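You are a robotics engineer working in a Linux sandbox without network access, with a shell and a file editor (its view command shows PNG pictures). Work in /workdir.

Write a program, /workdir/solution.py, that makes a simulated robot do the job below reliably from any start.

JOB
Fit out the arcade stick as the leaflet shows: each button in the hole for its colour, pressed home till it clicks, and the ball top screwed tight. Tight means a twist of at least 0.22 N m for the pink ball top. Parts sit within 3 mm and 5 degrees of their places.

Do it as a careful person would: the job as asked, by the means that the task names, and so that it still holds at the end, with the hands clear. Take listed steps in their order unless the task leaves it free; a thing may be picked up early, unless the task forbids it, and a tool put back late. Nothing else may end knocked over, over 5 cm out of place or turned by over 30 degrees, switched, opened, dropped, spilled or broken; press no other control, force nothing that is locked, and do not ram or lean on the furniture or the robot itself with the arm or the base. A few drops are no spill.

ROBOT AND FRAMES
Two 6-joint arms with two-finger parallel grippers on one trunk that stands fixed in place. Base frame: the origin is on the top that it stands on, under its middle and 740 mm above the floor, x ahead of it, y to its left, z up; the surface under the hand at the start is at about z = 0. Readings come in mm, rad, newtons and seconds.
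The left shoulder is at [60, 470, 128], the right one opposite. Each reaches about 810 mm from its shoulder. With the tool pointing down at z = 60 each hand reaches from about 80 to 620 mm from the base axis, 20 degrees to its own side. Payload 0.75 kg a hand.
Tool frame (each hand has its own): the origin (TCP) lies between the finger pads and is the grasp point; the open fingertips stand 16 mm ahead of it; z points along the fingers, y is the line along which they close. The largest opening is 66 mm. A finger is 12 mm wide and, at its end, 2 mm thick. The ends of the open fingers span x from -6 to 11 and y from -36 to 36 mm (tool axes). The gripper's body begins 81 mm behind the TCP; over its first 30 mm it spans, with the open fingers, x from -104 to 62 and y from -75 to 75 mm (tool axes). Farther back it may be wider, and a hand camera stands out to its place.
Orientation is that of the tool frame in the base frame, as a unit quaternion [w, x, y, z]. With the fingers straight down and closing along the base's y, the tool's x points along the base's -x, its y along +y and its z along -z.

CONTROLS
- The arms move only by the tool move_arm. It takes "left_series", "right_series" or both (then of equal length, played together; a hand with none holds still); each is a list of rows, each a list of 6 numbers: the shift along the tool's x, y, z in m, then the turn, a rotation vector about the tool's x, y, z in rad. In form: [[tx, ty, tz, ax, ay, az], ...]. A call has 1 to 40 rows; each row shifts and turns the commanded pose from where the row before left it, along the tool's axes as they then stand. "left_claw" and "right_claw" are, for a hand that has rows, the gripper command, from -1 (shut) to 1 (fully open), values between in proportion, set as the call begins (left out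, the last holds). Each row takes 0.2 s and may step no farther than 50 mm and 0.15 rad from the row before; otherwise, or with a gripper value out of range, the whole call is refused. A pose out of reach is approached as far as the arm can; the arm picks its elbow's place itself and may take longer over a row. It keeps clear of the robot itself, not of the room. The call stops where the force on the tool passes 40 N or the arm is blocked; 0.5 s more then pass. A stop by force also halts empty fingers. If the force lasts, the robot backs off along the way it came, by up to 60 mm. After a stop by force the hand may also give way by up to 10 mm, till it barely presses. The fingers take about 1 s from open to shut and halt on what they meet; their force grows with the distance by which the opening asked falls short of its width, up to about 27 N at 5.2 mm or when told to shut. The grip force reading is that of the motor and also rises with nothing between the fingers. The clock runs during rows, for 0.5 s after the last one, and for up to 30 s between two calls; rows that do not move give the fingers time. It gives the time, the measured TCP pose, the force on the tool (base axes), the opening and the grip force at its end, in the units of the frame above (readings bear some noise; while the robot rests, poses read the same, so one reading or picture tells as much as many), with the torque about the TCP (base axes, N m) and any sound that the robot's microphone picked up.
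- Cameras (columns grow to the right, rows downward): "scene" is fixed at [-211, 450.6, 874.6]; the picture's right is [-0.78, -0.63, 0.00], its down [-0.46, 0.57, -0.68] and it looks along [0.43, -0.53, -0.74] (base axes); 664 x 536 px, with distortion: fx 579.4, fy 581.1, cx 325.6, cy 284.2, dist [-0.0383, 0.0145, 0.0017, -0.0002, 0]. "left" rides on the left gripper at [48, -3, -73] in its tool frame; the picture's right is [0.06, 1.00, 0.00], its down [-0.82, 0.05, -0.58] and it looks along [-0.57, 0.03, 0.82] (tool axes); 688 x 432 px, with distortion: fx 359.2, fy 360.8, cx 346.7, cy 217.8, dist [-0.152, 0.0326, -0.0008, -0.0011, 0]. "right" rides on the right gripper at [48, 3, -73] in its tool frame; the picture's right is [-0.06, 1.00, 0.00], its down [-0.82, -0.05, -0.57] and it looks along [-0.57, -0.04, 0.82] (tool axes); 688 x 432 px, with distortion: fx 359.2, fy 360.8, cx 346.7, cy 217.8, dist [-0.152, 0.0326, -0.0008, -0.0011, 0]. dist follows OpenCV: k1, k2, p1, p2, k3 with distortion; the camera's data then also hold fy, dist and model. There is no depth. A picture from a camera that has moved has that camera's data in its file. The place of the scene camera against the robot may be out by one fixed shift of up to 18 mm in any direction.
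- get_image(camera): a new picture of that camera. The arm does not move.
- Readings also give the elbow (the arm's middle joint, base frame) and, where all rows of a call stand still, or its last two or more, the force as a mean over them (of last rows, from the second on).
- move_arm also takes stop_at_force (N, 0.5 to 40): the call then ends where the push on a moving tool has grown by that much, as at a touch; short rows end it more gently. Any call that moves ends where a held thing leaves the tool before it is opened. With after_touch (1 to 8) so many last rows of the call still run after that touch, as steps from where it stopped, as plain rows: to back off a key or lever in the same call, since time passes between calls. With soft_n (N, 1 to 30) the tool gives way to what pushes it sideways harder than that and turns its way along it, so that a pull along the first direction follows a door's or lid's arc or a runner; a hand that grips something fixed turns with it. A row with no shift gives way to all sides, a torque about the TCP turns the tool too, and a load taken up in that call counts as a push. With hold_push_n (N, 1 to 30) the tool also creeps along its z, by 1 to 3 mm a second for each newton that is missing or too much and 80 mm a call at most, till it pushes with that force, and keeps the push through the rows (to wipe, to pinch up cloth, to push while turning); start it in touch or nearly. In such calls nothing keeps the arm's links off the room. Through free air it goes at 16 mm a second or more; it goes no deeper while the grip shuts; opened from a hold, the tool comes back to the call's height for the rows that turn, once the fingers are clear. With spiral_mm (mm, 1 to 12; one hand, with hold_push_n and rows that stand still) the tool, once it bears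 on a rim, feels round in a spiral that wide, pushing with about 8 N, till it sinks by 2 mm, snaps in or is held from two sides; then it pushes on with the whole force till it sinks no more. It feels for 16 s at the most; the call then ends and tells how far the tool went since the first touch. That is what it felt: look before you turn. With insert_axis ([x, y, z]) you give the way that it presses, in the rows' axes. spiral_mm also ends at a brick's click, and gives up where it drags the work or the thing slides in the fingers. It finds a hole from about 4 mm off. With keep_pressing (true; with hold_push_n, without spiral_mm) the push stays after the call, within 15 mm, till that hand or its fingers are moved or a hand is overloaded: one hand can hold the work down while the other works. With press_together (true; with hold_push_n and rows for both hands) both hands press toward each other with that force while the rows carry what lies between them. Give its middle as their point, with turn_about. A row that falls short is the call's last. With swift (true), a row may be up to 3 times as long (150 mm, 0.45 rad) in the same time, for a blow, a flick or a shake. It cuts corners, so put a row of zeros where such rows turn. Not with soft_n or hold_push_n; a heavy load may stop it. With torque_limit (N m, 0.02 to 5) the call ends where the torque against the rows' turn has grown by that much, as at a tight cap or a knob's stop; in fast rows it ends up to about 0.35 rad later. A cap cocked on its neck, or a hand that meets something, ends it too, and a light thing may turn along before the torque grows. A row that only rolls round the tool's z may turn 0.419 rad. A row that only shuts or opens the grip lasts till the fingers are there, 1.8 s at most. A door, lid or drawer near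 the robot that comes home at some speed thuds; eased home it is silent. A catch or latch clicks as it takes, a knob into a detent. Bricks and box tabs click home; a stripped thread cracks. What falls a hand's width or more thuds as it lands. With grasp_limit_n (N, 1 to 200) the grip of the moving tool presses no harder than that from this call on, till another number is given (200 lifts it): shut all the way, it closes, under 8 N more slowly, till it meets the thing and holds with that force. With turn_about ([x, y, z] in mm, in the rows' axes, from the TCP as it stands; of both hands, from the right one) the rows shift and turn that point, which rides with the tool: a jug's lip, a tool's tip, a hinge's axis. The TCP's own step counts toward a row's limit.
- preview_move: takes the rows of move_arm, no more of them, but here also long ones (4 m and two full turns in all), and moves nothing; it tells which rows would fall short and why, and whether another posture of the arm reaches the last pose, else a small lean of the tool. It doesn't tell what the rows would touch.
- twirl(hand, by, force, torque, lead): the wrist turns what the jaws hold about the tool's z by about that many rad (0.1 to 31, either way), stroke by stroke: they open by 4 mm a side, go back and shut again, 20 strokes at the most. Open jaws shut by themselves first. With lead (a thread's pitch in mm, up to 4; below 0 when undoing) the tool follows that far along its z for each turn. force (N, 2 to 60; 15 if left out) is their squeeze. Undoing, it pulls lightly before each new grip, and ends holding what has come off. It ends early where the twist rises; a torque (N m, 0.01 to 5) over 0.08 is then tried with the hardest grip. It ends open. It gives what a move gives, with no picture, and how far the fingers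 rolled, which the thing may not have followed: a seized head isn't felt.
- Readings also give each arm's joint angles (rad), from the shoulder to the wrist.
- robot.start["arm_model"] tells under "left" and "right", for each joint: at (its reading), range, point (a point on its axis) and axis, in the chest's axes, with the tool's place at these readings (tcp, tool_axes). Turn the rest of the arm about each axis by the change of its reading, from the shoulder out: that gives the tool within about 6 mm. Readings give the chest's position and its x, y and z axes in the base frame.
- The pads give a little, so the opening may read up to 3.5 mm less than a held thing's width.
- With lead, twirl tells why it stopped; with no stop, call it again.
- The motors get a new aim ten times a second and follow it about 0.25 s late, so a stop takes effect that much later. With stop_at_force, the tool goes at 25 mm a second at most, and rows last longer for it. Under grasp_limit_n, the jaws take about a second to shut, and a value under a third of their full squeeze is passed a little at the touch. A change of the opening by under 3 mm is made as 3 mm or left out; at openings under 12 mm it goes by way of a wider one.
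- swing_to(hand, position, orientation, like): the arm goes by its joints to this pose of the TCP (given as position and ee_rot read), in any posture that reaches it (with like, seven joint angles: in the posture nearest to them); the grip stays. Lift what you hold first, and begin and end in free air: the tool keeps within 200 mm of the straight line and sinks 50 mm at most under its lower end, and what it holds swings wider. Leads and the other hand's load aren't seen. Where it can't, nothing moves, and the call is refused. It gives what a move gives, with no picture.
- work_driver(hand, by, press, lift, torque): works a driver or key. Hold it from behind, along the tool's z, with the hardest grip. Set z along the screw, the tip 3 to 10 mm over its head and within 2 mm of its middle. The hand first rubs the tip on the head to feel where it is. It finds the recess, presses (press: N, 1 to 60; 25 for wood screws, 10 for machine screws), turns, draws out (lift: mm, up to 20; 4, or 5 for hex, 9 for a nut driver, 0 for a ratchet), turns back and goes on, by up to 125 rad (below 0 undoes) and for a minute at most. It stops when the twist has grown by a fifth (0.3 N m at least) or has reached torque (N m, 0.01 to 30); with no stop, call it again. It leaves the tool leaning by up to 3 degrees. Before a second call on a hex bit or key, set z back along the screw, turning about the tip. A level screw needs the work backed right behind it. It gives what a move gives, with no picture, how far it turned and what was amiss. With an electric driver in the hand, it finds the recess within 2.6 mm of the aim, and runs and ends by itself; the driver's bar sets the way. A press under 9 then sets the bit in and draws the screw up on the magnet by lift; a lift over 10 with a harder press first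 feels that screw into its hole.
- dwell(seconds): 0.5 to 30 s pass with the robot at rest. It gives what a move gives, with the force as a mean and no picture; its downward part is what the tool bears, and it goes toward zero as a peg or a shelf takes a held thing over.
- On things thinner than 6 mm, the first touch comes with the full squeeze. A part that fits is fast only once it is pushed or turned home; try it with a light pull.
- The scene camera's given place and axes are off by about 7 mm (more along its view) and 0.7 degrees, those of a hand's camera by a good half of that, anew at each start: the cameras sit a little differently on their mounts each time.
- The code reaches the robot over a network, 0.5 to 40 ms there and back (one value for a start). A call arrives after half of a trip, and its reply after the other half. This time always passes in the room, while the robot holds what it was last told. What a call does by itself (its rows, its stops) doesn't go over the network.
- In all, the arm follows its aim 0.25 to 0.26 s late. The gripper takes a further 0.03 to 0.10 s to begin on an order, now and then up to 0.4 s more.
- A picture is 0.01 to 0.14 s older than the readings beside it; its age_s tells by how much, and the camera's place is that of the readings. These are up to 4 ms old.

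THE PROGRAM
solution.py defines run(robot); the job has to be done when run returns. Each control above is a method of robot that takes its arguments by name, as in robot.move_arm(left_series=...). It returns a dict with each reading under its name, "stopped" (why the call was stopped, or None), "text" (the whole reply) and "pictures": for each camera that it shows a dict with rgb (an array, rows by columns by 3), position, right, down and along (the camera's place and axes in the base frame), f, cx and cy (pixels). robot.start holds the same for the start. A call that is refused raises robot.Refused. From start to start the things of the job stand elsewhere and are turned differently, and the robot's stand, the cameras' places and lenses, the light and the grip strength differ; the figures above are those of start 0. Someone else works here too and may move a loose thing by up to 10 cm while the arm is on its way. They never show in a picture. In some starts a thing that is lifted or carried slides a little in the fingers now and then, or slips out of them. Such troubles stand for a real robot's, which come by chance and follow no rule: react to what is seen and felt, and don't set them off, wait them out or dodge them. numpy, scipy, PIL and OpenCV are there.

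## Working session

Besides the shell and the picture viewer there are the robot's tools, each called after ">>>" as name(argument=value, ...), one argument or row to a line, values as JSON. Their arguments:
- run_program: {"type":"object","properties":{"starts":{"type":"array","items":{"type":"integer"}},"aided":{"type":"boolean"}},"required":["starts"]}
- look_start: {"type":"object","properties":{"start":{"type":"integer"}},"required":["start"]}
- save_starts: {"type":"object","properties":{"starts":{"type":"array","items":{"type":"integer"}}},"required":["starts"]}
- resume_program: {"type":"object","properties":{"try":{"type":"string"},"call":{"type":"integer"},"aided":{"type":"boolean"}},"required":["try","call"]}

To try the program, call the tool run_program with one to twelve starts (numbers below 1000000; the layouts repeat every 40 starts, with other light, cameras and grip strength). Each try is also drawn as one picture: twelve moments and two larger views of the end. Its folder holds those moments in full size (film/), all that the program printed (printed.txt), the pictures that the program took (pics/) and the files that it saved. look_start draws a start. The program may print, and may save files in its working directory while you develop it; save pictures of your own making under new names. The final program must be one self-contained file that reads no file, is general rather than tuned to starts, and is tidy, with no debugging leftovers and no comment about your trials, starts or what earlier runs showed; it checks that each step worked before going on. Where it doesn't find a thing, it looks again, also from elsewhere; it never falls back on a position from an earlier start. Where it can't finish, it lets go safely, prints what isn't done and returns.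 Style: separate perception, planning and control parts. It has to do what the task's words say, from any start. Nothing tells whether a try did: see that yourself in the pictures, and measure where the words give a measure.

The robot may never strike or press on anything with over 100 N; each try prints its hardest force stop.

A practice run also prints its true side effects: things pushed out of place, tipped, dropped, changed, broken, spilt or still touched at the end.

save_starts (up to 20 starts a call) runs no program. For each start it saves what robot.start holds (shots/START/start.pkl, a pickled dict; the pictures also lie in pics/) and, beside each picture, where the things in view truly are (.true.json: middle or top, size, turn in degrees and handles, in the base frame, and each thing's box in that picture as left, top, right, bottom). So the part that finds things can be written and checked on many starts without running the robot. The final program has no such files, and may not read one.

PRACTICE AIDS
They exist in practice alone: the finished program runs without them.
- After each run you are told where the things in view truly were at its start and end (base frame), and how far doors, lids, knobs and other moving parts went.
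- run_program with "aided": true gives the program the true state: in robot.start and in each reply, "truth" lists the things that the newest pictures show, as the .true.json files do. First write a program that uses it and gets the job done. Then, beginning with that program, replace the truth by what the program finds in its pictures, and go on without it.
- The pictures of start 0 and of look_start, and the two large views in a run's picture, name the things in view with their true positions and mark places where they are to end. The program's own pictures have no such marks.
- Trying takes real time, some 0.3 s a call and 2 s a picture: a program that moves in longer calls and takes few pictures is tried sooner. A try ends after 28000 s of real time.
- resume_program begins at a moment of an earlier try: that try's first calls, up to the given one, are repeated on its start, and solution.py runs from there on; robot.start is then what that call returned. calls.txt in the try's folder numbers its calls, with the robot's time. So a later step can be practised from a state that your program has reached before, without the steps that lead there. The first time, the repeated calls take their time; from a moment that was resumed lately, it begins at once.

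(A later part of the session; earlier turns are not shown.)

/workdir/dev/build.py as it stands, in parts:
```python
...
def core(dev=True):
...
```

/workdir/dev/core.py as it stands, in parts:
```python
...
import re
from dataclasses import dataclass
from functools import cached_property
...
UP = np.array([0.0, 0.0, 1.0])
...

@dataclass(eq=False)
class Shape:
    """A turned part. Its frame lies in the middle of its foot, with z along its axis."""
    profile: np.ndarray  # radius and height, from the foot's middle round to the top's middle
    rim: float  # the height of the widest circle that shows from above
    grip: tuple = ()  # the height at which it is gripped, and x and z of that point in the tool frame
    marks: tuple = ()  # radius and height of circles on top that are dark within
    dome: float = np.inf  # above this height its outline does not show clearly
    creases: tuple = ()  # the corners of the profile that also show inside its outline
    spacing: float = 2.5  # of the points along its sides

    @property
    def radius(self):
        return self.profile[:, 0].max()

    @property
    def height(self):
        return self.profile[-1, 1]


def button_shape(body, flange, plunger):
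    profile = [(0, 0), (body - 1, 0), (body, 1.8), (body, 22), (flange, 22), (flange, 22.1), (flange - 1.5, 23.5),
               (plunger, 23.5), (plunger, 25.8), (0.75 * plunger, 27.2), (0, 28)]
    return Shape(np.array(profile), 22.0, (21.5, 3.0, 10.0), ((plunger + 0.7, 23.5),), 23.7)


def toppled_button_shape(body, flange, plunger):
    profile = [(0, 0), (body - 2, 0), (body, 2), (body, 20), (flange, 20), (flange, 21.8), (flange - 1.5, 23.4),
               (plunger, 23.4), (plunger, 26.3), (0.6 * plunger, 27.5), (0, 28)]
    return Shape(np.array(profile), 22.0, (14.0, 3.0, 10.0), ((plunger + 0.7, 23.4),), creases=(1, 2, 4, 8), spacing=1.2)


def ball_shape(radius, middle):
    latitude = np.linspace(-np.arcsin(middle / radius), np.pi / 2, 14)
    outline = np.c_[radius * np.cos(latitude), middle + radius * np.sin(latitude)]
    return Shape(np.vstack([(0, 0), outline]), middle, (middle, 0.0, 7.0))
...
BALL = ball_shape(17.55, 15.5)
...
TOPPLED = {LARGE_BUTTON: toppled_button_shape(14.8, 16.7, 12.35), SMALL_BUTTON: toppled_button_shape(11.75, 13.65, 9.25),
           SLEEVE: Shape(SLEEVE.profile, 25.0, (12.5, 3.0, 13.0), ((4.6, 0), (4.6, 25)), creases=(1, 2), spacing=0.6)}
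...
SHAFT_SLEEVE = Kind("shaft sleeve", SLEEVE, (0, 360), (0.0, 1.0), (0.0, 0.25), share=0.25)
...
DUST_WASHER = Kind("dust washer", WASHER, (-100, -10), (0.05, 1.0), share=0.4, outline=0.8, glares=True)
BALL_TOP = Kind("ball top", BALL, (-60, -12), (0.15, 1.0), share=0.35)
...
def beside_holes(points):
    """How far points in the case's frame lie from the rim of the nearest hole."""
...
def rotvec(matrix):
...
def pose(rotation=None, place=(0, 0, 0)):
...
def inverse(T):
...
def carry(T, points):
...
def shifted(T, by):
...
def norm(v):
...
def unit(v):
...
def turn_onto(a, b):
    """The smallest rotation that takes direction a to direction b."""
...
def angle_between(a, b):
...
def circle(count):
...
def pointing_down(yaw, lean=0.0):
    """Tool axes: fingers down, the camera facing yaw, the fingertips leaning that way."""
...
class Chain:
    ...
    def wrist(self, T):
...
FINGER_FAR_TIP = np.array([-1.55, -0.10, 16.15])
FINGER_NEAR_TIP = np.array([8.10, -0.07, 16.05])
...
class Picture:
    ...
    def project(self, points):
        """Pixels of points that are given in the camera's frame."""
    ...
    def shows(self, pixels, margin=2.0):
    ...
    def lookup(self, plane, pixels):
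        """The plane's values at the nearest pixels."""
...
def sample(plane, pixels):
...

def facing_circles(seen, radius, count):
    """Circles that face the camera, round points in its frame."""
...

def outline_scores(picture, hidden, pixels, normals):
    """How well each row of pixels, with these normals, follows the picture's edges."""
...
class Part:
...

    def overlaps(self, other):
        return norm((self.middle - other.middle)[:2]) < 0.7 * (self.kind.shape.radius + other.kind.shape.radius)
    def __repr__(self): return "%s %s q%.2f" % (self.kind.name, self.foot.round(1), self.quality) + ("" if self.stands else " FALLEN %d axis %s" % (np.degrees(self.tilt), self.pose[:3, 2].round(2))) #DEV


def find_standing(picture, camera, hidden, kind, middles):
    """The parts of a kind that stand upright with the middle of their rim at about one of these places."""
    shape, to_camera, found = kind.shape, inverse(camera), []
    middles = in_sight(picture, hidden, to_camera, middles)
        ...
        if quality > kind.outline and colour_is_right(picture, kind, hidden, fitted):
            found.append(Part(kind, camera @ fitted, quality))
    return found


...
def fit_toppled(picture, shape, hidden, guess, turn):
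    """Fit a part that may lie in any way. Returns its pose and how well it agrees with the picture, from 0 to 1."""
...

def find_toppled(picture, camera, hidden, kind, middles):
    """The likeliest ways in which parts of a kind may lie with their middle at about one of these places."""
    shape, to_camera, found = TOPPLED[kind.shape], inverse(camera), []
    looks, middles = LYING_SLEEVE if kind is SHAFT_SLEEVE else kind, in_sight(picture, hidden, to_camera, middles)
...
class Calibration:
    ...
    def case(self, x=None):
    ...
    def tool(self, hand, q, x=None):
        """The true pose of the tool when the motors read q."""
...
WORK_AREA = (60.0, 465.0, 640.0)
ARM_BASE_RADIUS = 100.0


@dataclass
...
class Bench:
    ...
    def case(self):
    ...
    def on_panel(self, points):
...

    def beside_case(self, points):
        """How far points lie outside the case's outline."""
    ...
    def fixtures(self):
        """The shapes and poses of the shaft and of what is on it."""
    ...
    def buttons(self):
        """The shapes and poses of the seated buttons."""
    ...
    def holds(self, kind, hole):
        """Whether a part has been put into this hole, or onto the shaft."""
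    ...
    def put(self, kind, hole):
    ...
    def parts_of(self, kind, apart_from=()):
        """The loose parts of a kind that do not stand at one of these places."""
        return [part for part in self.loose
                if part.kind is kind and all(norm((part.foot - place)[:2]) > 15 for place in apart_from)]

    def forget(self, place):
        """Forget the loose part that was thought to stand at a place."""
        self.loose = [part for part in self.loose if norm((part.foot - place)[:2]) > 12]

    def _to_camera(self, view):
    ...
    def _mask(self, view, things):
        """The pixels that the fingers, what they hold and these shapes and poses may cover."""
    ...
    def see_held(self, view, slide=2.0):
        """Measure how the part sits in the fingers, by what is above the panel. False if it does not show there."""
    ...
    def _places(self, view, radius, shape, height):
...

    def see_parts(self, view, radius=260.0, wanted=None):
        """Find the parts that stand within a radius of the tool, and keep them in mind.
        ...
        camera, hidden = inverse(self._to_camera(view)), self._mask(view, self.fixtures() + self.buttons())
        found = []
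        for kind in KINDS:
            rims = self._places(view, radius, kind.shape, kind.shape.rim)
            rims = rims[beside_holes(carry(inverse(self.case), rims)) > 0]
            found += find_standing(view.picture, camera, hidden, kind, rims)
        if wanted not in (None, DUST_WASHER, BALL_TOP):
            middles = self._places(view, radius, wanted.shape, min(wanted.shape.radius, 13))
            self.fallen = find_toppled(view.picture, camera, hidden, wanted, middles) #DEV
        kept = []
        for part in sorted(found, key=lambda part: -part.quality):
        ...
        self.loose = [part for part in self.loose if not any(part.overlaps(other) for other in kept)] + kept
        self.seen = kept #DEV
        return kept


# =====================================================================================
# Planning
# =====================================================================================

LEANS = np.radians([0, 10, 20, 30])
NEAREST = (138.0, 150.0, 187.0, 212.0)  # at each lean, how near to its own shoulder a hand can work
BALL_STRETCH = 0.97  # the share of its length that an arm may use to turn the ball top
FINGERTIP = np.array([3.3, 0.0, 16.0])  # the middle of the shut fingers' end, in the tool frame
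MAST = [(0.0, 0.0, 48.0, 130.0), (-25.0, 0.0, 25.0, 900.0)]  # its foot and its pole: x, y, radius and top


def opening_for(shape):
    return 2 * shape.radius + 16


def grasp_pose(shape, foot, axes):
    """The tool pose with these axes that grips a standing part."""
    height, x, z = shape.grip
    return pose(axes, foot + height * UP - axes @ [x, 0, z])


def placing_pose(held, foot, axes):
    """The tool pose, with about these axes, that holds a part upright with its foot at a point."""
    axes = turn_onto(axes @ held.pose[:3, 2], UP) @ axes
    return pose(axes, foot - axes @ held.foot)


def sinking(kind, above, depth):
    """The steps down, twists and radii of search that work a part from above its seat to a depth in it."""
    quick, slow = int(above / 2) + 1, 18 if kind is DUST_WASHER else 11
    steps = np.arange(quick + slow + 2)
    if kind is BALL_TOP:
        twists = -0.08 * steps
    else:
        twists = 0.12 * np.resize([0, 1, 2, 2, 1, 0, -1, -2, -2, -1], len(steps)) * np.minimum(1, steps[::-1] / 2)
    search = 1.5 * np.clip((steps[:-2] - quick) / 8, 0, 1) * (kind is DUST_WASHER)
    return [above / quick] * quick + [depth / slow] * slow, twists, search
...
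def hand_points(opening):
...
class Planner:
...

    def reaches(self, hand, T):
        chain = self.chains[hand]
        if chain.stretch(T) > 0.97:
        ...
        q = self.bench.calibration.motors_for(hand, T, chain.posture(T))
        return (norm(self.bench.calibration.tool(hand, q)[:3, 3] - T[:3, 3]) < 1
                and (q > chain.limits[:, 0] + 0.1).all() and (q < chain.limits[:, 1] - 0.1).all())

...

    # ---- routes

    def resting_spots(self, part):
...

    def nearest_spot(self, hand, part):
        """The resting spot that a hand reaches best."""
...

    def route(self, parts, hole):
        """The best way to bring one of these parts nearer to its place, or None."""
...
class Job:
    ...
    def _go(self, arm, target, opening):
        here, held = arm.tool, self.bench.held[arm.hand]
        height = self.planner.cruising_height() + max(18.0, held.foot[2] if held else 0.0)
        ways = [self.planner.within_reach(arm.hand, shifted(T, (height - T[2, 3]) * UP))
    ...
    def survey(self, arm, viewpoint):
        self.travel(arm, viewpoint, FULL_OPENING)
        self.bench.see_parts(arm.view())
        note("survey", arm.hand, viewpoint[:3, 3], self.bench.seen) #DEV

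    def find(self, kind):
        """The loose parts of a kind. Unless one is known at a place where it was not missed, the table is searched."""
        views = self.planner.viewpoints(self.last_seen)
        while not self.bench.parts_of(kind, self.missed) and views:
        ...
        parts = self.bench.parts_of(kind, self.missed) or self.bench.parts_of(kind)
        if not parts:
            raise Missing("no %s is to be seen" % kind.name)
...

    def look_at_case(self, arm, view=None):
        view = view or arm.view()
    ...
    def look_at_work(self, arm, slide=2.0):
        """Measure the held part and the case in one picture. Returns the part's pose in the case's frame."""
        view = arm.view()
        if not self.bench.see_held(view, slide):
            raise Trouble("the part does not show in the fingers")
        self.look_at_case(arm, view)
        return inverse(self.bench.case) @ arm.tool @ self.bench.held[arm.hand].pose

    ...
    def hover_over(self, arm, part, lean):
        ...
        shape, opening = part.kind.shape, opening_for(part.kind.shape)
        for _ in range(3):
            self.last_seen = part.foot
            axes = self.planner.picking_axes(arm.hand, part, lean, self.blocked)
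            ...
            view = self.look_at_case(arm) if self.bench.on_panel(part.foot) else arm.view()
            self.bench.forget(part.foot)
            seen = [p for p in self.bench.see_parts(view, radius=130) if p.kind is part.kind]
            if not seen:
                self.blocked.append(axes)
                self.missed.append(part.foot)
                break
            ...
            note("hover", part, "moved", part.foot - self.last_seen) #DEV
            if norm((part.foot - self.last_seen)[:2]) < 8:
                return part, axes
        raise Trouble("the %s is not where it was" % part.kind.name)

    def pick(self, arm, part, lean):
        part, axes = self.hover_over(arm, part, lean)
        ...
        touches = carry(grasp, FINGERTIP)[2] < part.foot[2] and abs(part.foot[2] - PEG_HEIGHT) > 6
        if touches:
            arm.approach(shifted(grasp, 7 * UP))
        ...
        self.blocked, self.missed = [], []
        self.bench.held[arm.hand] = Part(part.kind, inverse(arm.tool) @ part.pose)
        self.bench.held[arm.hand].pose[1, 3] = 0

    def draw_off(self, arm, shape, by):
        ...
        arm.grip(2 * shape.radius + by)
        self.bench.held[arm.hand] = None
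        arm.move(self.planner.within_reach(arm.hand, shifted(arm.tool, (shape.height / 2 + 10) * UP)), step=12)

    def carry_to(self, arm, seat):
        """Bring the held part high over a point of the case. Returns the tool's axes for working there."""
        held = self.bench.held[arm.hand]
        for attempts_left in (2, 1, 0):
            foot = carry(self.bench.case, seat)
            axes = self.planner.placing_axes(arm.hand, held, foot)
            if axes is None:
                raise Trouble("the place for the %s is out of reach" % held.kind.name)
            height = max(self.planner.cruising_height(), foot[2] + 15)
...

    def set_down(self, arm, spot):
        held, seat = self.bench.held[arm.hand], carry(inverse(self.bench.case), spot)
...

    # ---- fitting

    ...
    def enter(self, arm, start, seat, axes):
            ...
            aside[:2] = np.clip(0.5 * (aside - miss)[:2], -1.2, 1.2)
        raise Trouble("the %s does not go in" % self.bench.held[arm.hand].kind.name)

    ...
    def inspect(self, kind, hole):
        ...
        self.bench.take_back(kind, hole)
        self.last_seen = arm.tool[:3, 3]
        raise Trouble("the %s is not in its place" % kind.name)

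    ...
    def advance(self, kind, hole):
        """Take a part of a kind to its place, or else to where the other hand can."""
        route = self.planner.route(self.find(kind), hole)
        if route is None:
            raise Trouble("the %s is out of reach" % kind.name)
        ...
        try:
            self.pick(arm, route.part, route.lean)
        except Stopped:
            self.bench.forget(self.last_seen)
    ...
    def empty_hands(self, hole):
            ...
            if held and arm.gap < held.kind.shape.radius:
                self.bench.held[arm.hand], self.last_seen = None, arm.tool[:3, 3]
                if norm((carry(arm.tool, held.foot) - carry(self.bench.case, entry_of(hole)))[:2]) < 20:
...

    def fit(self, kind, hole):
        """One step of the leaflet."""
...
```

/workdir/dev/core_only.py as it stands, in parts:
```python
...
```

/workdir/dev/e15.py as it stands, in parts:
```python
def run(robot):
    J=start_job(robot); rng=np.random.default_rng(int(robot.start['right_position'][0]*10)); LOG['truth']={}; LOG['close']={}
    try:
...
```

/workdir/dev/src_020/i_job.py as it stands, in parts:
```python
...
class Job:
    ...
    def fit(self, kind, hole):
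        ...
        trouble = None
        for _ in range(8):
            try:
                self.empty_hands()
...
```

View /workdir/dev/b.png

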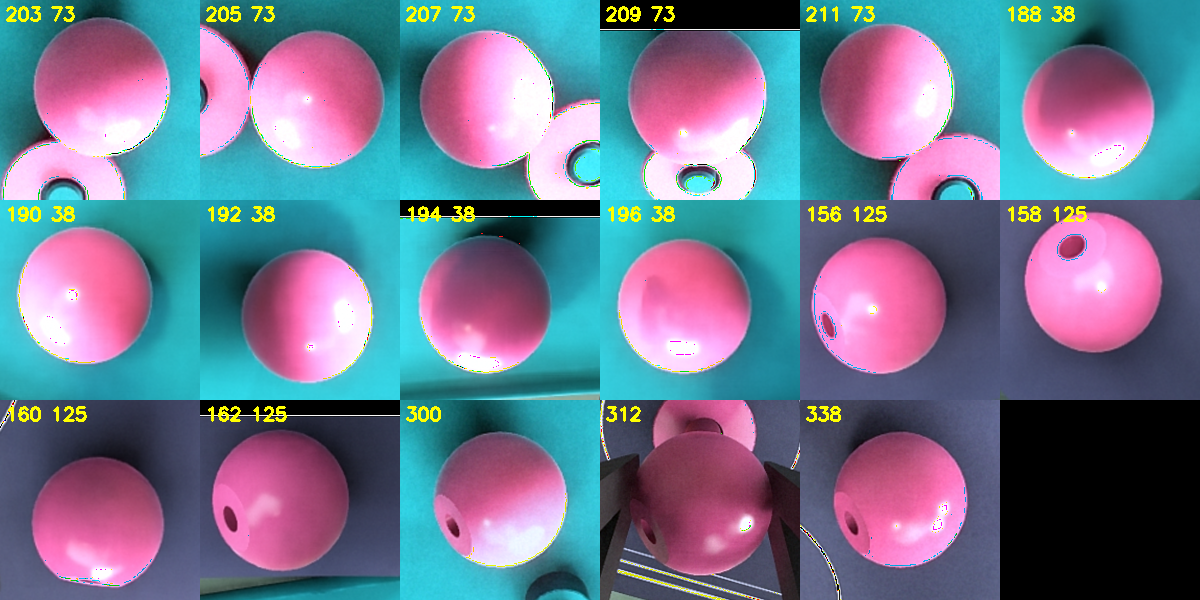

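```bash
cd /workdir/dev && python3 - <<'E'
from ed import *
# ---- perception
between(D,'def facing_circles(','def outline_scores(','''def facing_circles(middles, radius, count):
    """Circles round these points that face the origin."""
    ring, across = circle(count) * radius, unit(np.cross(middles, [0, 1, 0]))
    return middles[:, None] + ring[:, :1] * across[:, None] + ring[:, 1:2] * np.cross(unit(middles), across)[:, None]


''')
between(D,'''@dataclass(eq=False)
class Part:''','    def overlaps(','''@dataclass(eq=False)
class Part:
    """A loose part, with its pose in the base frame."""
    kind: Kind
    pose: np.ndarray
    quality: float = 0.0
    sure: bool = True  # which way up it is

    @property
    def foot(self):
        return self.pose[:3, 3]

    @property
    def middle(self):
        return carry(self.pose, self.kind.shape.height / 2 * UP)

    @property
    def tilt(self):
        return angle_between(self.pose[:3, 2], UP)

    @property
    def bottom(self):
        """The height of its lowest point."""
        return self.foot[2] + (self.kind.shape.profile @ [-np.sin(self.tilt), np.cos(self.tilt)]).min()

    @property
    def stands(self):
        return self.kind is DUST_WASHER or (self.sure and self.tilt < 0.25)

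    def turned(self, axis):
        """The same part at the same place, with another axis."""
        turn = pose(turn_onto(self.pose[:3, 2], axis), self.middle)
        return replace(self, pose=turn @ shifted(self.pose, -self.middle))

''')
sub('a_base.py','import dataclass','import dataclass, replace')
sub(D,'found.append(Part(kind, camera @ fitted, quality))\n    return sorted(found, key=lambda part: -part.quality)\n','''found.append(Part(kind, camera @ fitted, quality, False))
    return sorted(found, key=lambda part: -part.quality)


def find_hole(picture, hidden, to_camera, centre):
    """How clearly the dark hole of the ball top shows, and the ball's axis by it."""
    heights, angles = np.linspace(-1, 1, 4000), 2.4 * np.arange(4000)
    ways = np.c_[np.sqrt(1 - heights ** 2)[:, None] * np.c_[np.cos(angles), np.sin(angles)], heights]
    ways = ways[ways @ unit(inverse(to_camera)[:3, 3] - centre) > 0.42]
    inner, outer = (picture.project(carry(to_camera, centre + facing_circles(BALL.rim * ways, radius, 12)))
                    for radius in (1.7, 4.5))
    contrast = np.log(sample(picture.grey, outer).min(axis=1) / sample(picture.grey, inner).mean(axis=1) + 1e-6)
    contrast *= (picture.shows(outer) & ~picture.lookup(hidden, outer)).all(axis=1)
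    return contrast.max(), -ways[contrast.argmax()]

''')
# ---- bench
sub(F,'if part.kind is kind and all(norm((part.foot - place)[:2]) > 15','if part.kind is kind and all(norm((part.middle - place)[:2]) > 15')
sub(F,'if norm((part.foot - place)[:2]) > 12]','if norm((part.middle - place)[:2]) > 12]')
sub(F,'that do not stand at one','that are not at one')
sub(F,'was thought to stand at','was thought to be at')
between(F,'    def see_parts(','        found = []','''    def _sight(self, view):
        """The picture, the pixels in it where no loose part can show, and the way into the camera's frame."""
        return view.picture, self._mask(view, self.fixtures() + self.buttons()), self._to_camera(view)

    def see_parts(self, view, radius=260.0):
        """Find the parts that stand within a radius of the tool, and keep them in mind."""
        sight = self._sight(view)
''')
sub(F,'''        sight = self._sight(view)
        found = []
''','''        sight, found = self._sight(view), []
''')
sub(F,'find_standing(view.picture, camera, hidden, kind, rims)','find_standing(*sight, kind, rims)')
between(F,'        if wanted not in (None','        kept = []','')
sub(F,'''        self.seen = kept #DEV
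        return kept
''','''        self.seen = kept #DEV
        return kept

    def _toppled(self, view, kind, near=None):
        """The ways in which a view lets parts of a kind lie, anywhere or near a point."""
        middles = self._places(view, 260, kind.shape, min(kind.shape.radius, 13))
        if near is not None:
            middles = middles[np.linalg.norm((middles - near)[:, :2], axis=1) < 22]
        if kind is SHAFT_SLEEVE:
            middles = middles[beside_holes(carry(inverse(self.case), middles)) > 3]
        return find_toppled(*self._sight(view), kind, middles)

    def see_toppled(self, views, kind, apart_from):
        """Keep in mind the likeliest place, apart from those given, at which a part of a kind has fallen over."""
        guesses = [part for view in views if kind.shape in TOPPLED for part in self._toppled(view, kind)
                   if all(norm((part.middle - place)[:2]) > 15 for place in apart_from)
                   and not any(part.overlaps(other) for other in self.loose)]
        best = sorted(guesses, key=lambda part: -part.quality)[:1]
        note("toppled?", best) #DEV
        self.loose += best
        return best

    def see_again(self, view, part):
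        """Measure anew where a fallen part is. False if it is not about there."""
        picture, hidden, to_camera = self._sight(view)
        fitted, part.quality = max((fit_toppled(picture, TOPPLED.get(part.kind.shape, BALL), hidden,
                                                to_camera @ shifted(part.pose, shift), 0.02)
                                    for shift in [(0, 0, 0), *4 * circle(6)]), key=lambda fit: fit[1])
        if part.quality > 0.55:
            part.pose = inverse(to_camera) @ fitted
        return part.quality > 0.55

    def see_how_it_lies(self, views, part):
        """Find a button or the sleeve in views from several sides. None if it is not there."""
        kind, sights = part.kind, [self._sight(view) for view in views]
        guesses = [guess for view in views for guess in self._toppled(view, kind, part.middle)[:4]]
        for guess in guesses:
            scores = [fit_toppled(picture, TOPPLED[kind.shape], hidden, to_camera @ guess.pose, 0.05)[1]
                      for picture, hidden, to_camera in sights]
            guess.quality, guess.sure = np.mean(sorted(scores)[1:]), True
        note("ways", sorted(guesses, key=lambda guess: -guess.quality)[:1]) #DEV
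        return max((guess for guess in guesses if guess.quality > 0.62), key=lambda guess: guess.quality, default=None)

    def see_how_ball_lies(self, views, ball):
        """Find the ball top and its hole in views from several sides. None if it is not there.

        While the hole does not show, the ball is taken to be upside down: so it gets rolled on in one direction.
        """
        holes = [find_hole(*self._sight(view), carry(ball.pose, BALL.rim * UP))
                 for view in views if self.see_again(view, ball)]
        note("holes", [(round(c, 2), a) for c, a in holes]) #DEV
        if not holes:
            return None
        contrast, axis = max(holes, key=lambda hole: hole[0])
        if contrast > 0.15:
            return replace(ball.turned(axis), sure=True)
        return ball if ball.tilt > 0.7 else ball.turned(-UP)
''')
sub(D,'def find_standing(picture, camera, hidden, kind, middles):','def find_standing(picture, hidden, to_camera, kind, middles):')
sub(D,'shape, to_camera, found = kind.shape, inverse(camera), []','shape, camera, found = kind.shape, inverse(to_camera), []')
sub(D,'def find_toppled(picture, camera, hidden, kind, middles):','def find_toppled(picture, hidden, to_camera, kind, middles):')
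sub(D,'shape, to_camera, found = TOPPLED[kind.shape], inverse(camera), []','shape, camera, found = TOPPLED[kind.shape], inverse(to_camera), []')
sub(D,'("" if self.stands else " FALLEN %d axis %s" % (np.degrees(self.tilt), self.pose[:3, 2].round(2)))','("" if self.stands else " FALLEN%s %d axis %s" % ("" if self.sure else "?", np.degrees(self.tilt), self.pose[:3, 2].round(2)))')
E
python3 core_only.py; cat > fl.py <<'E'
from viz import *
import core
from fc import kind_of
core.note=lambda *a:None
for name in ('035_start2','035_start9','035_start12'):
    R=Run(name)
    for n,t in R.L['close'].items():
        if 'ball' not in t['name']: continue
        b,v=R.at(n); p=Part(BALL_TOP,pose(None,np.array(t['centre'])-16*UP)); ok=b.see_again(v,p)
        c,a=find_hole(*b._sight(v),carry(p.pose,BALL.rim*UP)); print(n,t['tilt'],ok,'%.2f'%p.quality,'%.2f'%c,a,int(np.degrees(angle_between(a,UP))))
cs=[]
for d in sorted(glob.glob('/workdir/runs/03[13]_*')):
    R=Run(d.split('/')[-1]); done=0
    for n,v in R.views.items():
        if len(v['stack'])==2 and not v['held'] and done<2:
            b,w=R.at(n); ps=[p for p in b.loose if p.kind is BALL_TOP and norm((p.middle-b.calibration.tool(w.hand,w.q)[:3,3])[:2])<30]
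            if ps and b.see_again(w,ps[0]):
                c,a=find_hole(*b._sight(w),carry(ps[0].pose,BALL.rim*UP)); cs.append(round(c,2)); done+=1
                if c>0.1: print(d[-12:],n,c,a,ps[0].quality)
print(sorted(cs))
print(R.chains['left'].limits,R.chains['left'].hand_length)
E
python3 fl.py | sed 's/np.float[0-9]*//g'
```

```text
203 73 True 0.96 -0.01 [ 0.44 -0.87 -0.23] 103
205 73 True 0.98 -0.01 [-0.81  0.13 -0.58] 125
207 73 True 0.93 -0.00 [-0.82  0.22 -0.52] 121
209 73 True 0.88 -0.00 [ 0.62 -0.74  0.24] 76
211 73 True 0.98 -0.01 [-0.84 -0.01 -0.54] 122
188 38 True 0.99 -0.01 [ 0.42 -0.89 -0.16] 99
190 38 True 0.99 -0.01 [-0.72  0.4  -0.57] 124
192 38 True 0.99 -0.00 [ 0.55 -0.8  -0.24] 104
194 38 True 0.97 -0.01 [-0.38  0.12 -0.92] 156
196 38 True 0.99 0.05 [ 0.37  0.42 -0.83] 146
156 125 True 0.99 0.60 [-0.76  0.29 -0.58] 125
158 125 True 0.99 0.68 [-0.75  0.25 -0.61] 127
160 125 True 0.89 -0.04 [-0.2   0.69 -0.7 ] 134
162 125 True 0.99 0.97 [-0.75  0.25 -0.61] 127
033_start167 300 0.8548747 [ 0.29  0.75 -0.6 ] 0.9888476865015099
033_start167 338 0.6277586 [ 0.67  0.42 -0.62] 0.9892273793445479
[(-0.05), (-0.05), (-0.05), (-0.04), (-0.04), (-0.03), (-0.03), (-0.03), (-0.03), (-0.02), (-0.02), (-0.02), (-0.02), (-0.02), (-0.02), (-0.01), (-0.01), (-0.01), (-0.01), (-0.01), (-0.01), (-0.01), (-0.01), (0.0), (0.0), (-0.0), (-0.0), (0.0), (0.0), (0.01), (0.01), (0.01), (0.02), (0.63), (0.85)]
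[[-3.05  3.05]
 [-1.82  1.22]
 [ 0.03  3.11]
 [-3.05  3.05]
 [-1.83  2.2 ]
 [-3.05  3.05]] 199.72668825172062
```

```bash
cd /workdir/dev && python3 - <<'E'
from ed import *
sub(D,'''def find_hole(picture, hidden, to_camera, centre):
    """How clearly the dark hole of the ball top shows, and the ball's axis by it."""
    heights, angles = np.linspace(-1, 1, 4000), 2.4 * np.arange(4000)
''','''def find_hole(picture, hidden, to_camera, ball):
    """How clearly the dark hole of the ball top shows, and the ball's axis by it."""
    centre, heights, angles = carry(ball.pose, BALL.rim * UP), np.linspace(-1, 1, 4000), 2.4 * np.arange(4000)
''')
sub(F,'''        holes = [find_hole(*self._sight(view), carry(ball.pose, BALL.rim * UP))
                 for view in views if self.see_again(view, ball)]
''','''        holes = [find_hole(*self._sight(view), ball) for view in views if self.see_again(view, ball)]
''')
sub(F,'contrast > 0.15','contrast > CLEAR_HOLE')
sub(F,'ARM_BASE_RADIUS = 100.0\n',"ARM_BASE_RADIUS = 100.0\nCLEAR_HOLE = 0.25  # the least contrast of the ball top's hole\n")
sub(F,'    def see_how_ball_lies(','''    def shows_hole(self, view, ball):
        return find_hole(*self._sight(view), ball)[0] > CLEAR_HOLE

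    def see_how_ball_lies(''')
sub(F,'    def beside_case(','''    def off_holes(self, points):
        """How far points lie from the rim of the nearest hole."""
        return beside_holes(carry(inverse(self.case), points))

    def ground(self, part):
        """The height of what a loose part rests on."""
        return PANEL_HEIGHT if self.on_panel(part.middle) else max(0.0, part.bottom)

    def beside_case(''')
sub(F,'''            rims = rims[beside_holes(carry(inverse(self.case), rims)) > 0]
            found += find_standing(*sight, kind, rims)''','''            found += find_standing(*sight, kind, rims[self.off_holes(rims) > 0])''')
sub(F,'beside_holes(carry(inverse(self.case), middles)) > 3','self.off_holes(middles) > 3')
# ---- planning
sub(G,'def sinking(','''def above_ground(T, ground):
    """The tool pose, raised as far as need be to keep the fingertips out of the ground."""
    return shifted(T, max(0.0, ground - carry(T, [FINGER_FAR_TIP, FINGER_NEAR_TIP])[:, 2].min()) * UP)


def fallen_grasp(part, ground, axes):
    """The tool pose with these axes that grips a part however it lies: if upside down, then near its foot."""
    shape = part.kind.shape
    height, x, z = shape.grip
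    if shape is not BALL and part.tilt > 1.9:
        height = shape.height - height
    return above_ground(pose(axes, carry(part.pose, height * UP) - axes @ [x, 0, z]), ground + 1)


def resting_pose(held, spot, axes):
    """The tool pose with these axes at which a held part touches down on a spot."""
    part = replace(held, pose=pose(axes) @ held.pose)
    return pose(axes, spot - [*part.middle[:2], part.bottom])


def backed_off(T):
    return shifted(T, -30 * T[:3, 2])


def sinking(''')
sub(G,'''    def reaches(self, hand, T):
        chain''','''    def reaches(self, hand, T, wrist_bend=-np.inf):
        chain''')
sub(G,'''- T[:3, 3]) < 1
''','''- T[:3, 3]) < 1 and q[4] > wrist_bend
''')
sub(G,'    # ---- routes\n','''    # ---- standing parts up

    def _tipping_axes(self, hand, place):
        """Tool axes in all directions and with steep leans either way, each with how awkward it is."""
        outward = self.chains[hand].outward(place)
        return [(0.03 * abs(turn) + 0.1 * abs(lean), pointing_down(outward + turn, lean))
                for turn in np.radians(np.arange(-170, 171, 10)) for lean in np.radians(np.arange(-40, 41, 10))]

    def _can_tip(self, hand, T, shape, ground, spared=None):
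        """Whether a hand can come to a steeply leaning pose, and leave it, with room all round."""
        points = hand_points(opening_for(shape))
        body, swept = carry(T, points[points[:, 2] < -50]), np.vstack([carry(T, points), carry(backed_off(T), points)])
        return (body[:, 2].min() > max(ground + 10, 40) and self._room(swept, spared, ground == PANEL_HEIGHT) > 1
                and self.distance(hand, self.chains[hand].wrist(T)) > 140 and self.distance(hand, T[:3, 3]) > 190
                and all(self.reaches(hand, S, 0.3) for S in (T, shifted(backed_off(T), (120 - T[2, 3]) * UP))))

    def righting_axes(self, hand, part, shunned):
        """The tool's axes for gripping a fallen part, as nearly from its top as room and reach allow."""
        axis, shape, ground, choices = part.pose[:3, 2], part.kind.shape, self.bench.ground(part), []
        for cost, axes in self._tipping_axes(hand, part.middle):
            askew, repeats = abs(axes[:, 1] @ axis), sum(norm(rotvec(axes.T @ other)) < 0.3 for other in shunned)
            if askew < 0.2 or shape is BALL:
                choices.append((cost + angle_between(-axes[:, 2], axis) + 2 * askew + repeats, axes))
        return next((axes for _, axes in sorted(choices, key=lambda choice: choice[0])
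                     if self._can_tip(hand, fallen_grasp(part, ground, axes), shape, ground, part)), None)

    def resting_place(self, hand, held):
        """The spot on the panel and the tool's axes with which a held part comes down most nearly upright."""
        spots = sorted(self.resting_spots(held), key=lambda spot: self.distance(hand, spot[0]) / 500 + 5 / spot[1])
        choices = [(cost + angle_between(axes @ held.pose[:3, 2], UP) + 0.02 * rank, spot, axes)
                   for rank, (spot, _) in enumerate(spots[:16:2]) for cost, axes in self._tipping_axes(hand, spot)]
        return next(((spot, axes) for _, spot, axes in sorted(choices, key=lambda choice: choice[0])
                     if self._can_tip(hand, resting_pose(held, spot, axes), held.kind.shape, PANEL_HEIGHT)), None)

    # ---- routes
''')
between(G,'    def nearest_spot(','    def route(','')
# ---- job
sub(I,"max(18.0, held.foot[2] if held else 0.0)","max(18.0, held.middle[2] + held.kind.shape.height / 2 if held else 0.0)")
sub(I,'''        self.bench.see_parts(arm.view())
        note("survey", arm.hand, viewpoint[:3, 3], self.bench.seen) #DEV
''','''        view = arm.view()
        self.bench.see_parts(view)
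        note("survey", arm.hand, viewpoint[:3, 3], self.bench.seen) #DEV
        return view
''')
between(I,'        views = self.planner.viewpoints(self.last_seen)','        if not parts:','''        viewpoints, views = self.planner.viewpoints(self.last_seen), []
        while not self.bench.parts_of(kind, self.missed) and viewpoints:
            hand, viewpoint = viewpoints.pop(0)
            views.append(self.survey(self.arms[hand], viewpoint))
        parts = (self.bench.parts_of(kind, self.missed) or self.bench.see_toppled(views, kind, self.missed)
                 or self.bench.parts_of(kind))
''')
sub(I,'    def look_at_case(','''    def look_about(self, arm, kind):
        """Look round the hand for a part that has got lost there."""
        self.last_seen = arm.tool[:3, 3]
        views = [self.look_from_above(arm, self.last_seen, turn, 190) for turn in (0.7, -0.7)]
        for view in views:
            self.bench.see_parts(view)
        self.bench.see_toppled(views, kind, [])

    def look_at_case(''')
sub(I,'''            raise Trouble("the part does not show in the fingers")''','''            self.bench.held[arm.hand].sure = False
            raise Trouble("the part does not show in the fingers")''')
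sub(I,'''            if not seen:
                self.blocked''','''            if not seen:
                self.bench.see_toppled([view], part.kind, self.missed)
                self.blocked''')
sub(I,'''            if norm((part.foot - self.last_seen)[:2]) < 8:
''','''            if shape is BALL and self.bench.shows_hole(view, part):
                part.sure = False
                raise Trouble("the ball top has rolled over")
            if norm((part.foot - self.last_seen)[:2]) < 8:
''')
between(I,'    def pick(','        if touches:','''    def pick(self, arm, part, grasp):
        """Bring the open fingers, which are over a part, to a grasp and grip it."""
        shape, axes = part.kind.shape, grasp[:3, :3]
        touches = carry(grasp, FINGERTIP)[2] < part.bottom + 5 and abs(part.bottom - PEG_HEIGHT) > 6
''')
sub(I,'''        self.bench.forget(part.foot)
        note("gripped", arm.gap) #DEV
        if not -5.5 < arm.gap''','''        self.bench.forget(part.middle)
        note("gripped", arm.gap) #DEV
        if not (-5.5 if part.stands else -8) < arm.gap''')
sub(I,'''        self.bench.held[arm.hand] = Part(part.kind, inverse(arm.tool) @ part.pose)
        self.bench.held[arm.hand].pose[1, 3] = 0
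''','''        held = self.bench.held[arm.hand] = replace(part, pose=inverse(arm.tool) @ part.pose)
        held.pose[1, 3] -= held.middle[1]
''')
between(I,'    def set_down(','    # ---- fitting','''    def release(self, arm, target):
        """Lower the held part to a tool pose at which it meets the panel, and let go."""
        held, target = self.bench.held[arm.hand], above_ground(target, PANEL_HEIGHT)
        arm.move(shifted(target, 7 * UP), step=12)
        arm.move(shifted(target, -1.5 * UP), step=4, free=False)
        part = Part(held.kind, arm.tool @ held.pose, 1.0, held.sure)
        note("set down", part, part.bottom, arm.tool[:3, 3] - target[:3, 3]) #DEV
        if part.stands:
            part = part.turned(UP)
        elif part.kind is not BALL_TOP:
            part.sure = False
        part.pose[2, 3] += PANEL_HEIGHT - part.bottom
        self.bench.loose.append(part)
        self.last_seen = part.middle
        self.draw_off(arm, held.kind.shape, 14)

    def set_down(self, arm, spot):
        """Stand the held part on a spot of the panel."""
        seat = carry(inverse(self.bench.case), spot)
        axes = self.carry_to(arm, seat)
        self.release(arm, placing_pose(self.bench.held[arm.hand], carry(self.bench.case, seat), axes))

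    def lay_down(self, arm):
        """Put the held part anywhere on the panel, as nearly upright as the tool can lean."""
        held = self.bench.held[arm.hand]
        place = self.planner.resting_place(arm.hand, held)
        if place is None:
            raise Trouble("there is no place to put the %s down" % held.kind.name)
        (spot, axes), seat = place, carry(inverse(self.bench.case), place[0])
        self.travel(arm, shifted(resting_pose(held, spot, axes), (self.planner.cruising_height() - PANEL_HEIGHT) * UP))
        view = arm.view()
        self.bench.see_held(view)
        self.look_at_case(arm, view)
        note("to lay down", held.foot, held.pose[:3, 2], "q %.2f" % held.quality, "tool z", axes[:, 2], "q", arm.q, self.bench.calibration.last) #DEV
        self.release(arm, resting_pose(held, carry(self.bench.case, seat), axes))

    # ---- standing fallen parts up

    def examine(self, arm, part):
        """Look at a part from three sides to learn how it lies."""
        height = self.planner.cruising_height() + 20
        views = [self.look_from_above(arm, part.middle, turn, height) for turn in (-2.0, 0.0, 2.0)]
        if self.bench.on_panel(part.middle):
            self.look_at_case(arm, views[-1])
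        seen = (self.bench.see_how_ball_lies if part.kind is BALL_TOP else self.bench.see_how_it_lies)(views, part)
        self.bench.forget(part.middle)
        note("examined", seen) #DEV
        truth(self, part.kind.name.split()[-2]) #DEV
        if seen is None:
            self.missed.append(part.middle)
            raise Trouble("the %s is not where it was" % part.kind.name)
        self.bench.loose.append(seen)
        return seen

    def stand_up(self, part):
        """Grip a fallen part with the tool leaning one way, and put it down with the tool leaning the other way."""
        arm = self.arms[self.planner.nearest_hand(part.middle)]
        if not part.sure:
            part = self.examine(arm, part)
        if part.stands and self.bench.off_holes(part.middle) > 0:
            return
        axes = self.planner.righting_axes(arm.hand, part, self.blocked)
        if axes is None:
            raise Trouble("there is no way to grip the %s" % part.kind.name)
        self.last_seen, over = part.middle, backed_off(fallen_grasp(part, self.bench.ground(part), axes))
        self.travel(arm, over, opening_for(part.kind.shape))
        if not self.bench.see_again(arm.view(), part):
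            part.sure = False
            raise Trouble("the %s is not where it was" % part.kind.name)
        note("over fallen", part, "moved", part.middle - self.last_seen, "tool z", axes[:, 2], "q", arm.q, arm.tool[:3, 3] - over[:3, 3]) #DEV
        self.pick(arm, part, fallen_grasp(part, self.bench.ground(part), axes))
        self.lay_down(arm)

''')
sub(I,'''        raise Trouble("the %s does not go in" % self''','''        self.bench.held[arm.hand].sure = False
        raise Trouble("the %s does not go in" % self''')
sub(I,'''        self.last_seen = arm.tool[:3, 3]
        raise Trouble("the %s is not in its place"''','''        self.look_about(arm, kind)
        raise Trouble("the %s is not in its place"''')
between(I,'''        """Take a part of a kind to its place, or else''','        if route is None:','''        """Stand a part of a kind up, or take one to its place, or else to where the other hand can."""
        parts = [part for part in self.bench.parts_of(kind) if not part.stands] or self.find(kind)
        fallen = [part for part in parts if not part.stands]
        if fallen:
            return self.stand_up(fallen[0])
        route = self.planner.route(parts, hole)
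''')
sub(I,'''            self.pick(arm, route.part, route.lean)
''','''            part, axes = self.hover_over(arm, route.part, route.lean)
            self.pick(arm, part, grasp_pose(kind.shape, part.foot, axes))
''')
between(I,'                self.bench.held[arm.hand], self.last_seen = None','    def fit(','''                self.bench.held[arm.hand] = None
                note("SLIPPED at", arm.tool[:3, 3]) #DEV
                truth(self, held.kind.name.split()[-2]) #DEV
                if norm((carry(arm.tool, held.foot) - carry(self.bench.case, entry_of(hole)))[:2]) < 20:
                    self.bench.put(held.kind, hole)
                else:
                    self.look_about(arm, held.kind)
            elif held:
                self.lay_down(arm)

''')
sub(I,'''        for _ in range(3):
            if self.bench.holds(''','''        for _ in range(8):
            if self.bench.holds(''')
E
cat > e16.py <<'E'
def run(robot):
    """topple some parts one at a time and have each stood up"""
    J=start_job(robot); rng=np.random.default_rng(int(robot.start['right_position'][0]*10))
    try:
        J.get_bearings()
        order=[[BALL_TOP,RED,SHAFT_SLEEVE,WHITE],[SHAFT_SLEEVE,GREEN,ORANGE,BALL_TOP]][rng.integers(2)]
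        for i,kind in enumerate(order):
            try:
                p=J.bench.parts_of(kind)[0]; hand=J.planner.nearest_hand(p.foot); arm=J.arms[hand]
                p,axes=J.hover_over(arm,p,0.0); J.pick(arm,p,grasp_pose(kind.shape,p.foot,axes))
                goal=J.bench.case[:3,3]+np.r_[rng.normal(0,40,2),0]; s=rng.uniform(0.0,1.2)
                at=p.foot+s*(goal-p.foot); at[2]=J.planner.cruising_height()+25
                J.travel(arm,J.planner.within_reach(hand,pose(pointing_down(arm.chain.outward(at)+rng.uniform(-.5,.5),0.75),at),0.93))
                arm.grip(60); J.bench.held[hand]=None
                note('=== DROPPED',kind.name); truth(J,kind.name.split()[-2])
                J.look_about(arm,kind)
            except (Trouble,ValueError,IndexError) as e: note('trouble',e); continue
            def step():
                J.empty_hands(None)
                for _ in range(6):
                    parts=[p for p in J.bench.parts_of(kind) if not p.stands] or J.find(kind)
                    f=[p for p in parts if not p.stands]
                    if f: J.stand_up(f[0]); truth(J,kind.name.split()[-2]); continue
                    p=min(parts,key=lambda p:norm(p.foot-J.last_seen)); a=J.arms[J.planner.nearest_hand(p.foot)]
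                    p,_=J.hover_over(a,p,0.0)
                    if kind is BALL_TOP and not once: once.append(1); p.sure=False; continue
                    return
                raise Trouble('no end')
            once=[]
            note('=== RESULT',kind.name,J.persist(5,step)); truth(J,kind.name.split()[-2]); J.missed=[]; J.blocked=[]
    except Exception: traceback.print_exc(file=sys.stdout)
    finally: save_log(); print(' '*2100+'.')
E
python3 build.py e16.py && python3 lint.py
```

```text
2264 lines; long: [(70, 121), (87, 121), (1767, 121)]
unused ['run']
blank 752 3 # ---- the case ------------------------
unknown {'replace'}
```

>>> run_program(
  starts=[3,6,10],
  aided=true,
)

```text
start 3: the program ran to its end; ended at 1177 s after 440 calls; force stops 0; side effects: none; picture: runs/036_start3/film.png
truly, at the start (base frame, mm): arcade stick case middle [281.0, -64.0, 44.0], turned -96.0 degrees; shaft sleeve middle [323.0, 162.0, 17.0], turned -94.0 degrees; dust washer middle [328.0, 237.0, 17.0], turned -94.0 degrees; red arcade button middle [300.0, -355.0, 18.0], turned -90.0 degrees; yellow arcade button middle [225.0, -280.0, 18.0], turned -90.0 degrees; green arcade button middle [375.0, -355.0, 18.0], turned -90.0 degrees; blue arcade button middle [225.0, -430.0, 18.0], turned -90.0 degrees; yellow arcade button middle [300.0, -430.0, 18.0], turned -90.0 degrees; blue arcade button middle [375.0, -280.0, 18.0], turned -90.0 degrees; red arcade button middle [225.0, -355.0, 18.0], turned -90.0 degrees; green arcade button middle [300.0, -280.0, 18.0], turned -90.0 degrees; small white button middle [228.0, 243.0, 18.0], turned -94.0 degrees; small orange button middle [223.0, 168.0, 18.0], turned -94.0 degrees; small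 white button middle [233.0, 318.0, 18.0], turned -94.0 degrees; pink ball top middle [333.0, 312.0, 20.0], turned -94.0 degrees; purple t-shirt middle [592.0, 438.0, 44.0], its own corners (two of the hem, then the upper outer ends) [[498.0, 430.0, 3.0], [602.0, 456.0, 2.0], [511.0, 309.0, 12.0], [523.0, 497.0, 1.0]], the middle of its top edge [702.0, 406.0, 5.0], 12% lying open
truly, at the end (base frame, mm): arcade stick case middle [281.0, -64.0, 44.0], turned -96.0 degrees; shaft sleeve middle [229.0, 41.0, 67.0], turned -166.0 degrees; dust washer middle [328.0, 237.0, 17.0], turned -96.0 degrees; red arcade button middle [341.0, -30.0, 68.0], turned 176.0 degrees; yellow arcade button middle [225.0, -280.0, 18.0], turned -90.0 degrees; green arcade button middle [375.0, -355.0, 18.0], turned -90.0 degrees; blue arcade button middle [225.0, -430.0, 18.0], turned -90.0 degrees; yellow arcade button middle [300.0, -430.0, 18.0], turned -90.0 degrees; blue arcade button middle [375.0, -280.0, 18.0], turned -90.0 degrees; red arcade button middle [225.0, -355.0, 18.0], turned -90.0 degrees; green arcade button middle [300.0, -280.0, 18.0], turned -90.0 degrees; small white button middle [333.0, 39.0, 68.0], turned 168.0 degrees; pink ball top middle [278.0, -51.0, 63.0], turned -143.0 degrees; teal lever tray middle [288.0, 238.0, 11.0], turned -94.0 degrees; arcade stick leaflet middle [588.0, -67.0, 133.0], turned -89.0 degrees; white button tray middle [315.0, -360.0, 6.0], turned -90.0 degrees
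24   14.  ] [54.0, 82.0] tilt 0 yaw 168.0
[439 1175s] hover small white button [329.   38.4  54.8] q0.90 moved [ 0.19 -0.23  0.33]
[439 1175s] === RESULT small white button None
   truth small white button [333.0, 39.0, 68.0] in case [-108.54   46.34   14.  ] [54.0, 82.0] tilt 0 yaw 168.0
   truth white button tray [315.0, -360.0, 6.0] in case [290.35  66.6  -48.  ] [0.0, 12.0] tilt 0 yaw -90.0
                                                                                                                                                                                                                                                                                                                                                                                                                                                                                                                                                                                                                                                                                                                                                                                                                                                                                                                                                                                                                                                                                                                                                                                                                                                                                                                                                                                                                                                                                                                                                                                                                                                                                                                                                                                                                                                                                                                                                                                                                                                                                  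                                                                                                  .

start 6: the program ran to its end; ended at 650 s after 231 calls; force stops 0; side effects: none; picture: runs/036_start6/film.png
truly, at the start (base frame, mm): arcade stick case middle [289.0, -59.0, 44.0], turned 15.0 degrees; shaft sleeve middle [350.0, 175.0, 17.0], turned -88.0 degrees; dust washer middle [347.0, 250.0, 17.0], turned -88.0 degrees; red arcade button middle [314.0, -383.0, 18.0], turned 132.0 degrees; yellow arcade button middle [220.0, -287.0, 18.0], turned -90.0 degrees; green arcade button middle [370.0, -362.0, 18.0], turned -90.0 degrees; blue arcade button middle [220.0, -437.0, 18.0], turned -90.0 degrees; yellow arcade button middle [295.0, -437.0, 18.0], turned -90.0 degrees; blue arcade button middle [370.0, -287.0, 18.0], turned -90.0 degrees; red arcade button middle [220.0, -362.0, 18.0], turned -90.0 degrees; green arcade button middle [295.0, -287.0, 18.0], turned -90.0 degrees; small white button middle [247.0, 246.0, 18.0], turned -88.0 degrees; small orange button middle [250.0, 171.0, 18.0], turned -88.0 degrees; small white button middle [244.0, 321.0, 18.0], turned -88.0 degrees; pink ball top middle [344.0, 325.0, 20.0], turned -88.0 degrees; white button tray middle [310.0, -367.0, 6.0], turned -90.0 degrees
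truly, at the end (base frame, mm): arcade stick case middle [289.0, -59.0, 44.0], turned 15.0 degrees; shaft sleeve middle [330.0, -127.0, 67.0], turned 69.0 degrees; red arcade button middle [184.0, -35.0, 68.0], turned 45.0 degrees; yellow arcade button middle [220.0, -287.0, 18.0], turned -90.0 degrees; green arcade button middle [370.0, -362.0, 18.0], turned -90.0 degrees; blue arcade button middle [220.0, -437.0, 18.0], turned -90.0 degrees; blue arcade button middle [370.0, -287.0, 18.0], turned -90.0 degrees; red arcade button middle [220.0, -362.0, 18.0], turned -90.0 degrees; green arcade button middle [295.0, -287.0, 18.0], turned -90.0 degrees; small white button middle [244.0, 0.0, 68.0], turned 179.0 degrees; small orange button middle [227.0, 192.0, 17.0], turned -142.0 degrees; small white button middle [236.0, 324.0, 18.0], turned -89.0 degrees; pink ball top middle [226.0, -147.0, 70.0], turned -9.0 degrees; teal lever tray middle [298.0, 251.0, 11.0], turned -89.0 degrees; arcade stick leaflet middle [580.0, -52.0, 133.0], turned -90.0 degrees; purple t-shirt middle [592.0, 438.0, 44.0], its own corners (two of the hem, then the upper outer ends) [[498.0, 430.0, 3.0], [602.0, 456.0, 2.0], [511.0, 309.0, 12.0], [523.0, 497.0, 1.0]], the middle of its top edge [702.0, 406.0, 5.0], 12% lying open
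.93 -302.84  -48.  ] [0.0, 12.0] tilt 0 yaw -90.0
[230 649s] hover small white button [244.5   0.4  54.8] q0.90 moved [0.08 3.95 0.79]
[230 649s] === RESULT small white button None
   truth small white button [244.0, 0.0, 68.0] in case [-29.2   68.58  14.  ] [54.0, 82.0] tilt 0 yaw 179.0
   truth small white button [236.0, 324.0, 18.0] in case [ 46.64 383.68 -36.  ] [4.0, 32.0] tilt 0 yaw -89.0
                                                                                                                                                                                                                                                                                                                                                                                                                                                                                                                                                                                                                                                                                                                                                                                                                                                                                                                                                                                                                                                                                                                                                                                                                                                                                                                                                                                                                                                                                                                                                                                                                                                                                                                                                                                                                                                                                                                                                                                                                                                                                  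                                                                                                  .

start 10: the program ran to its end; ended at 277 s after 110 calls; force stops 0; side effects: none; picture: runs/036_start10/film.png
truly, at the start (base frame, mm): arcade stick case middle [258.0, -161.0, 44.0], turned 152.0 degrees; shaft sleeve middle [350.0, 74.0, 17.0], turned -85.0 degrees; dust washer middle [344.0, 148.0, 17.0], turned -85.0 degrees; red arcade button middle [287.0, -454.0, 18.0], turned 91.0 degrees; yellow arcade button middle [225.0, -380.0, 18.0], turned -90.0 degrees; green arcade button middle [375.0, -455.0, 18.0], turned -90.0 degrees; blue arcade button middle [225.0, -530.0, 18.0], turned -90.0 degrees; yellow arcade button middle [300.0, -530.0, 18.0], turned -90.0 degrees; blue arcade button middle [375.0, -380.0, 18.0], turned -90.0 degrees; red arcade button middle [225.0, -455.0, 18.0], turned -90.0 degrees; green arcade button middle [300.0, -380.0, 18.0], turned -90.0 degrees; small white button middle [244.0, 140.0, 18.0], turned -85.0 degrees; small orange button middle [250.0, 66.0, 18.0], turned -85.0 degrees; small white button middle [238.0, 215.0, 18.0], turned -85.0 degrees; white button tray middle [315.0, -460.0, 6.0], turned -90.0 degrees; purple t-shirt middle [592.0, 338.0, 44.0], its own corners (two of the hem, then the upper outer ends) [[498.0, 330.0, 3.0], [602.0, 356.0, 2.0], [511.0, 209.0, 12.0], [523.0, 397.0, 1.0]], the middle of its top edge [702.0, 306.0, 5.0], 12% lying open
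truly, at the end (base frame, mm): arcade stick case middle [258.0, -161.0, 44.0], turned 152.0 degrees; shaft sleeve middle [350.0, 74.0, 17.0], turned -85.0 degrees; dust washer middle [344.0, 148.0, 17.0], turned -85.0 degrees; red arcade button middle [287.0, -454.0, 18.0], turned 91.0 degrees; yellow arcade button middle [225.0, -380.0, 18.0], turned -90.0 degrees; green arcade button middle [322.0, -169.0, 70.0], turned -44.0 degrees; blue arcade button middle [225.0, -530.0, 18.0], turned -90.0 degrees; yellow arcade button middle [300.0, -530.0, 18.0], turned -90.0 degrees; blue arcade button middle [375.0, -380.0, 18.0], turned -90.0 degrees; red arcade button middle [225.0, -455.0, 18.0], turned -90.0 degrees; green arcade button middle [300.0, -380.0, 18.0], turned -90.0 degrees; small white button middle [244.0, 140.0, 18.0], turned -85.0 degrees; small orange button middle [250.0, 66.0, 18.0], turned -85.0 degrees; pink ball top middle [250.0, -246.0, 70.0], turned 0.0 degrees; white button tray middle [315.0, -460.0, 6.0], turned -90.0 degrees; arcade stick leaflet middle [585.0, -120.0, 133.0], turned -89.0 degrees
all top [250.0, -246.0, 70.0] in case [-31.72  75.31  16.  ] [44.0, 96.0] tilt 108 yaw 0.0
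[107 270s] hover ball top [ 249.6 -248.5   54.7] q0.85 moved [-16.75 -16.95   0.74]
[109 275s] hover ball top [ 249.7 -248.4   54.7] q0.94 moved [ 0.15  0.08 -0.02]
[109 275s] === RESULT ball top None
   truth pink ball top [250.0, -246.0, 70.0] in case [-31.72  75.63  16.  ] [44.0, 96.0] tilt 108 yaw 0.0
                                                                                                                                                                                                                                                                                                                                                                                                                                                                                                                                                                                                                                                                                                                                                                                                                                                                                                                                                                                                                                                                                                                                                                                                                                                                                                                                                                                                                                                                                                                                                                                                                                                                                                                                                                                                                                                                                                                                                                                                                                                                                                                                                                             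       .
```

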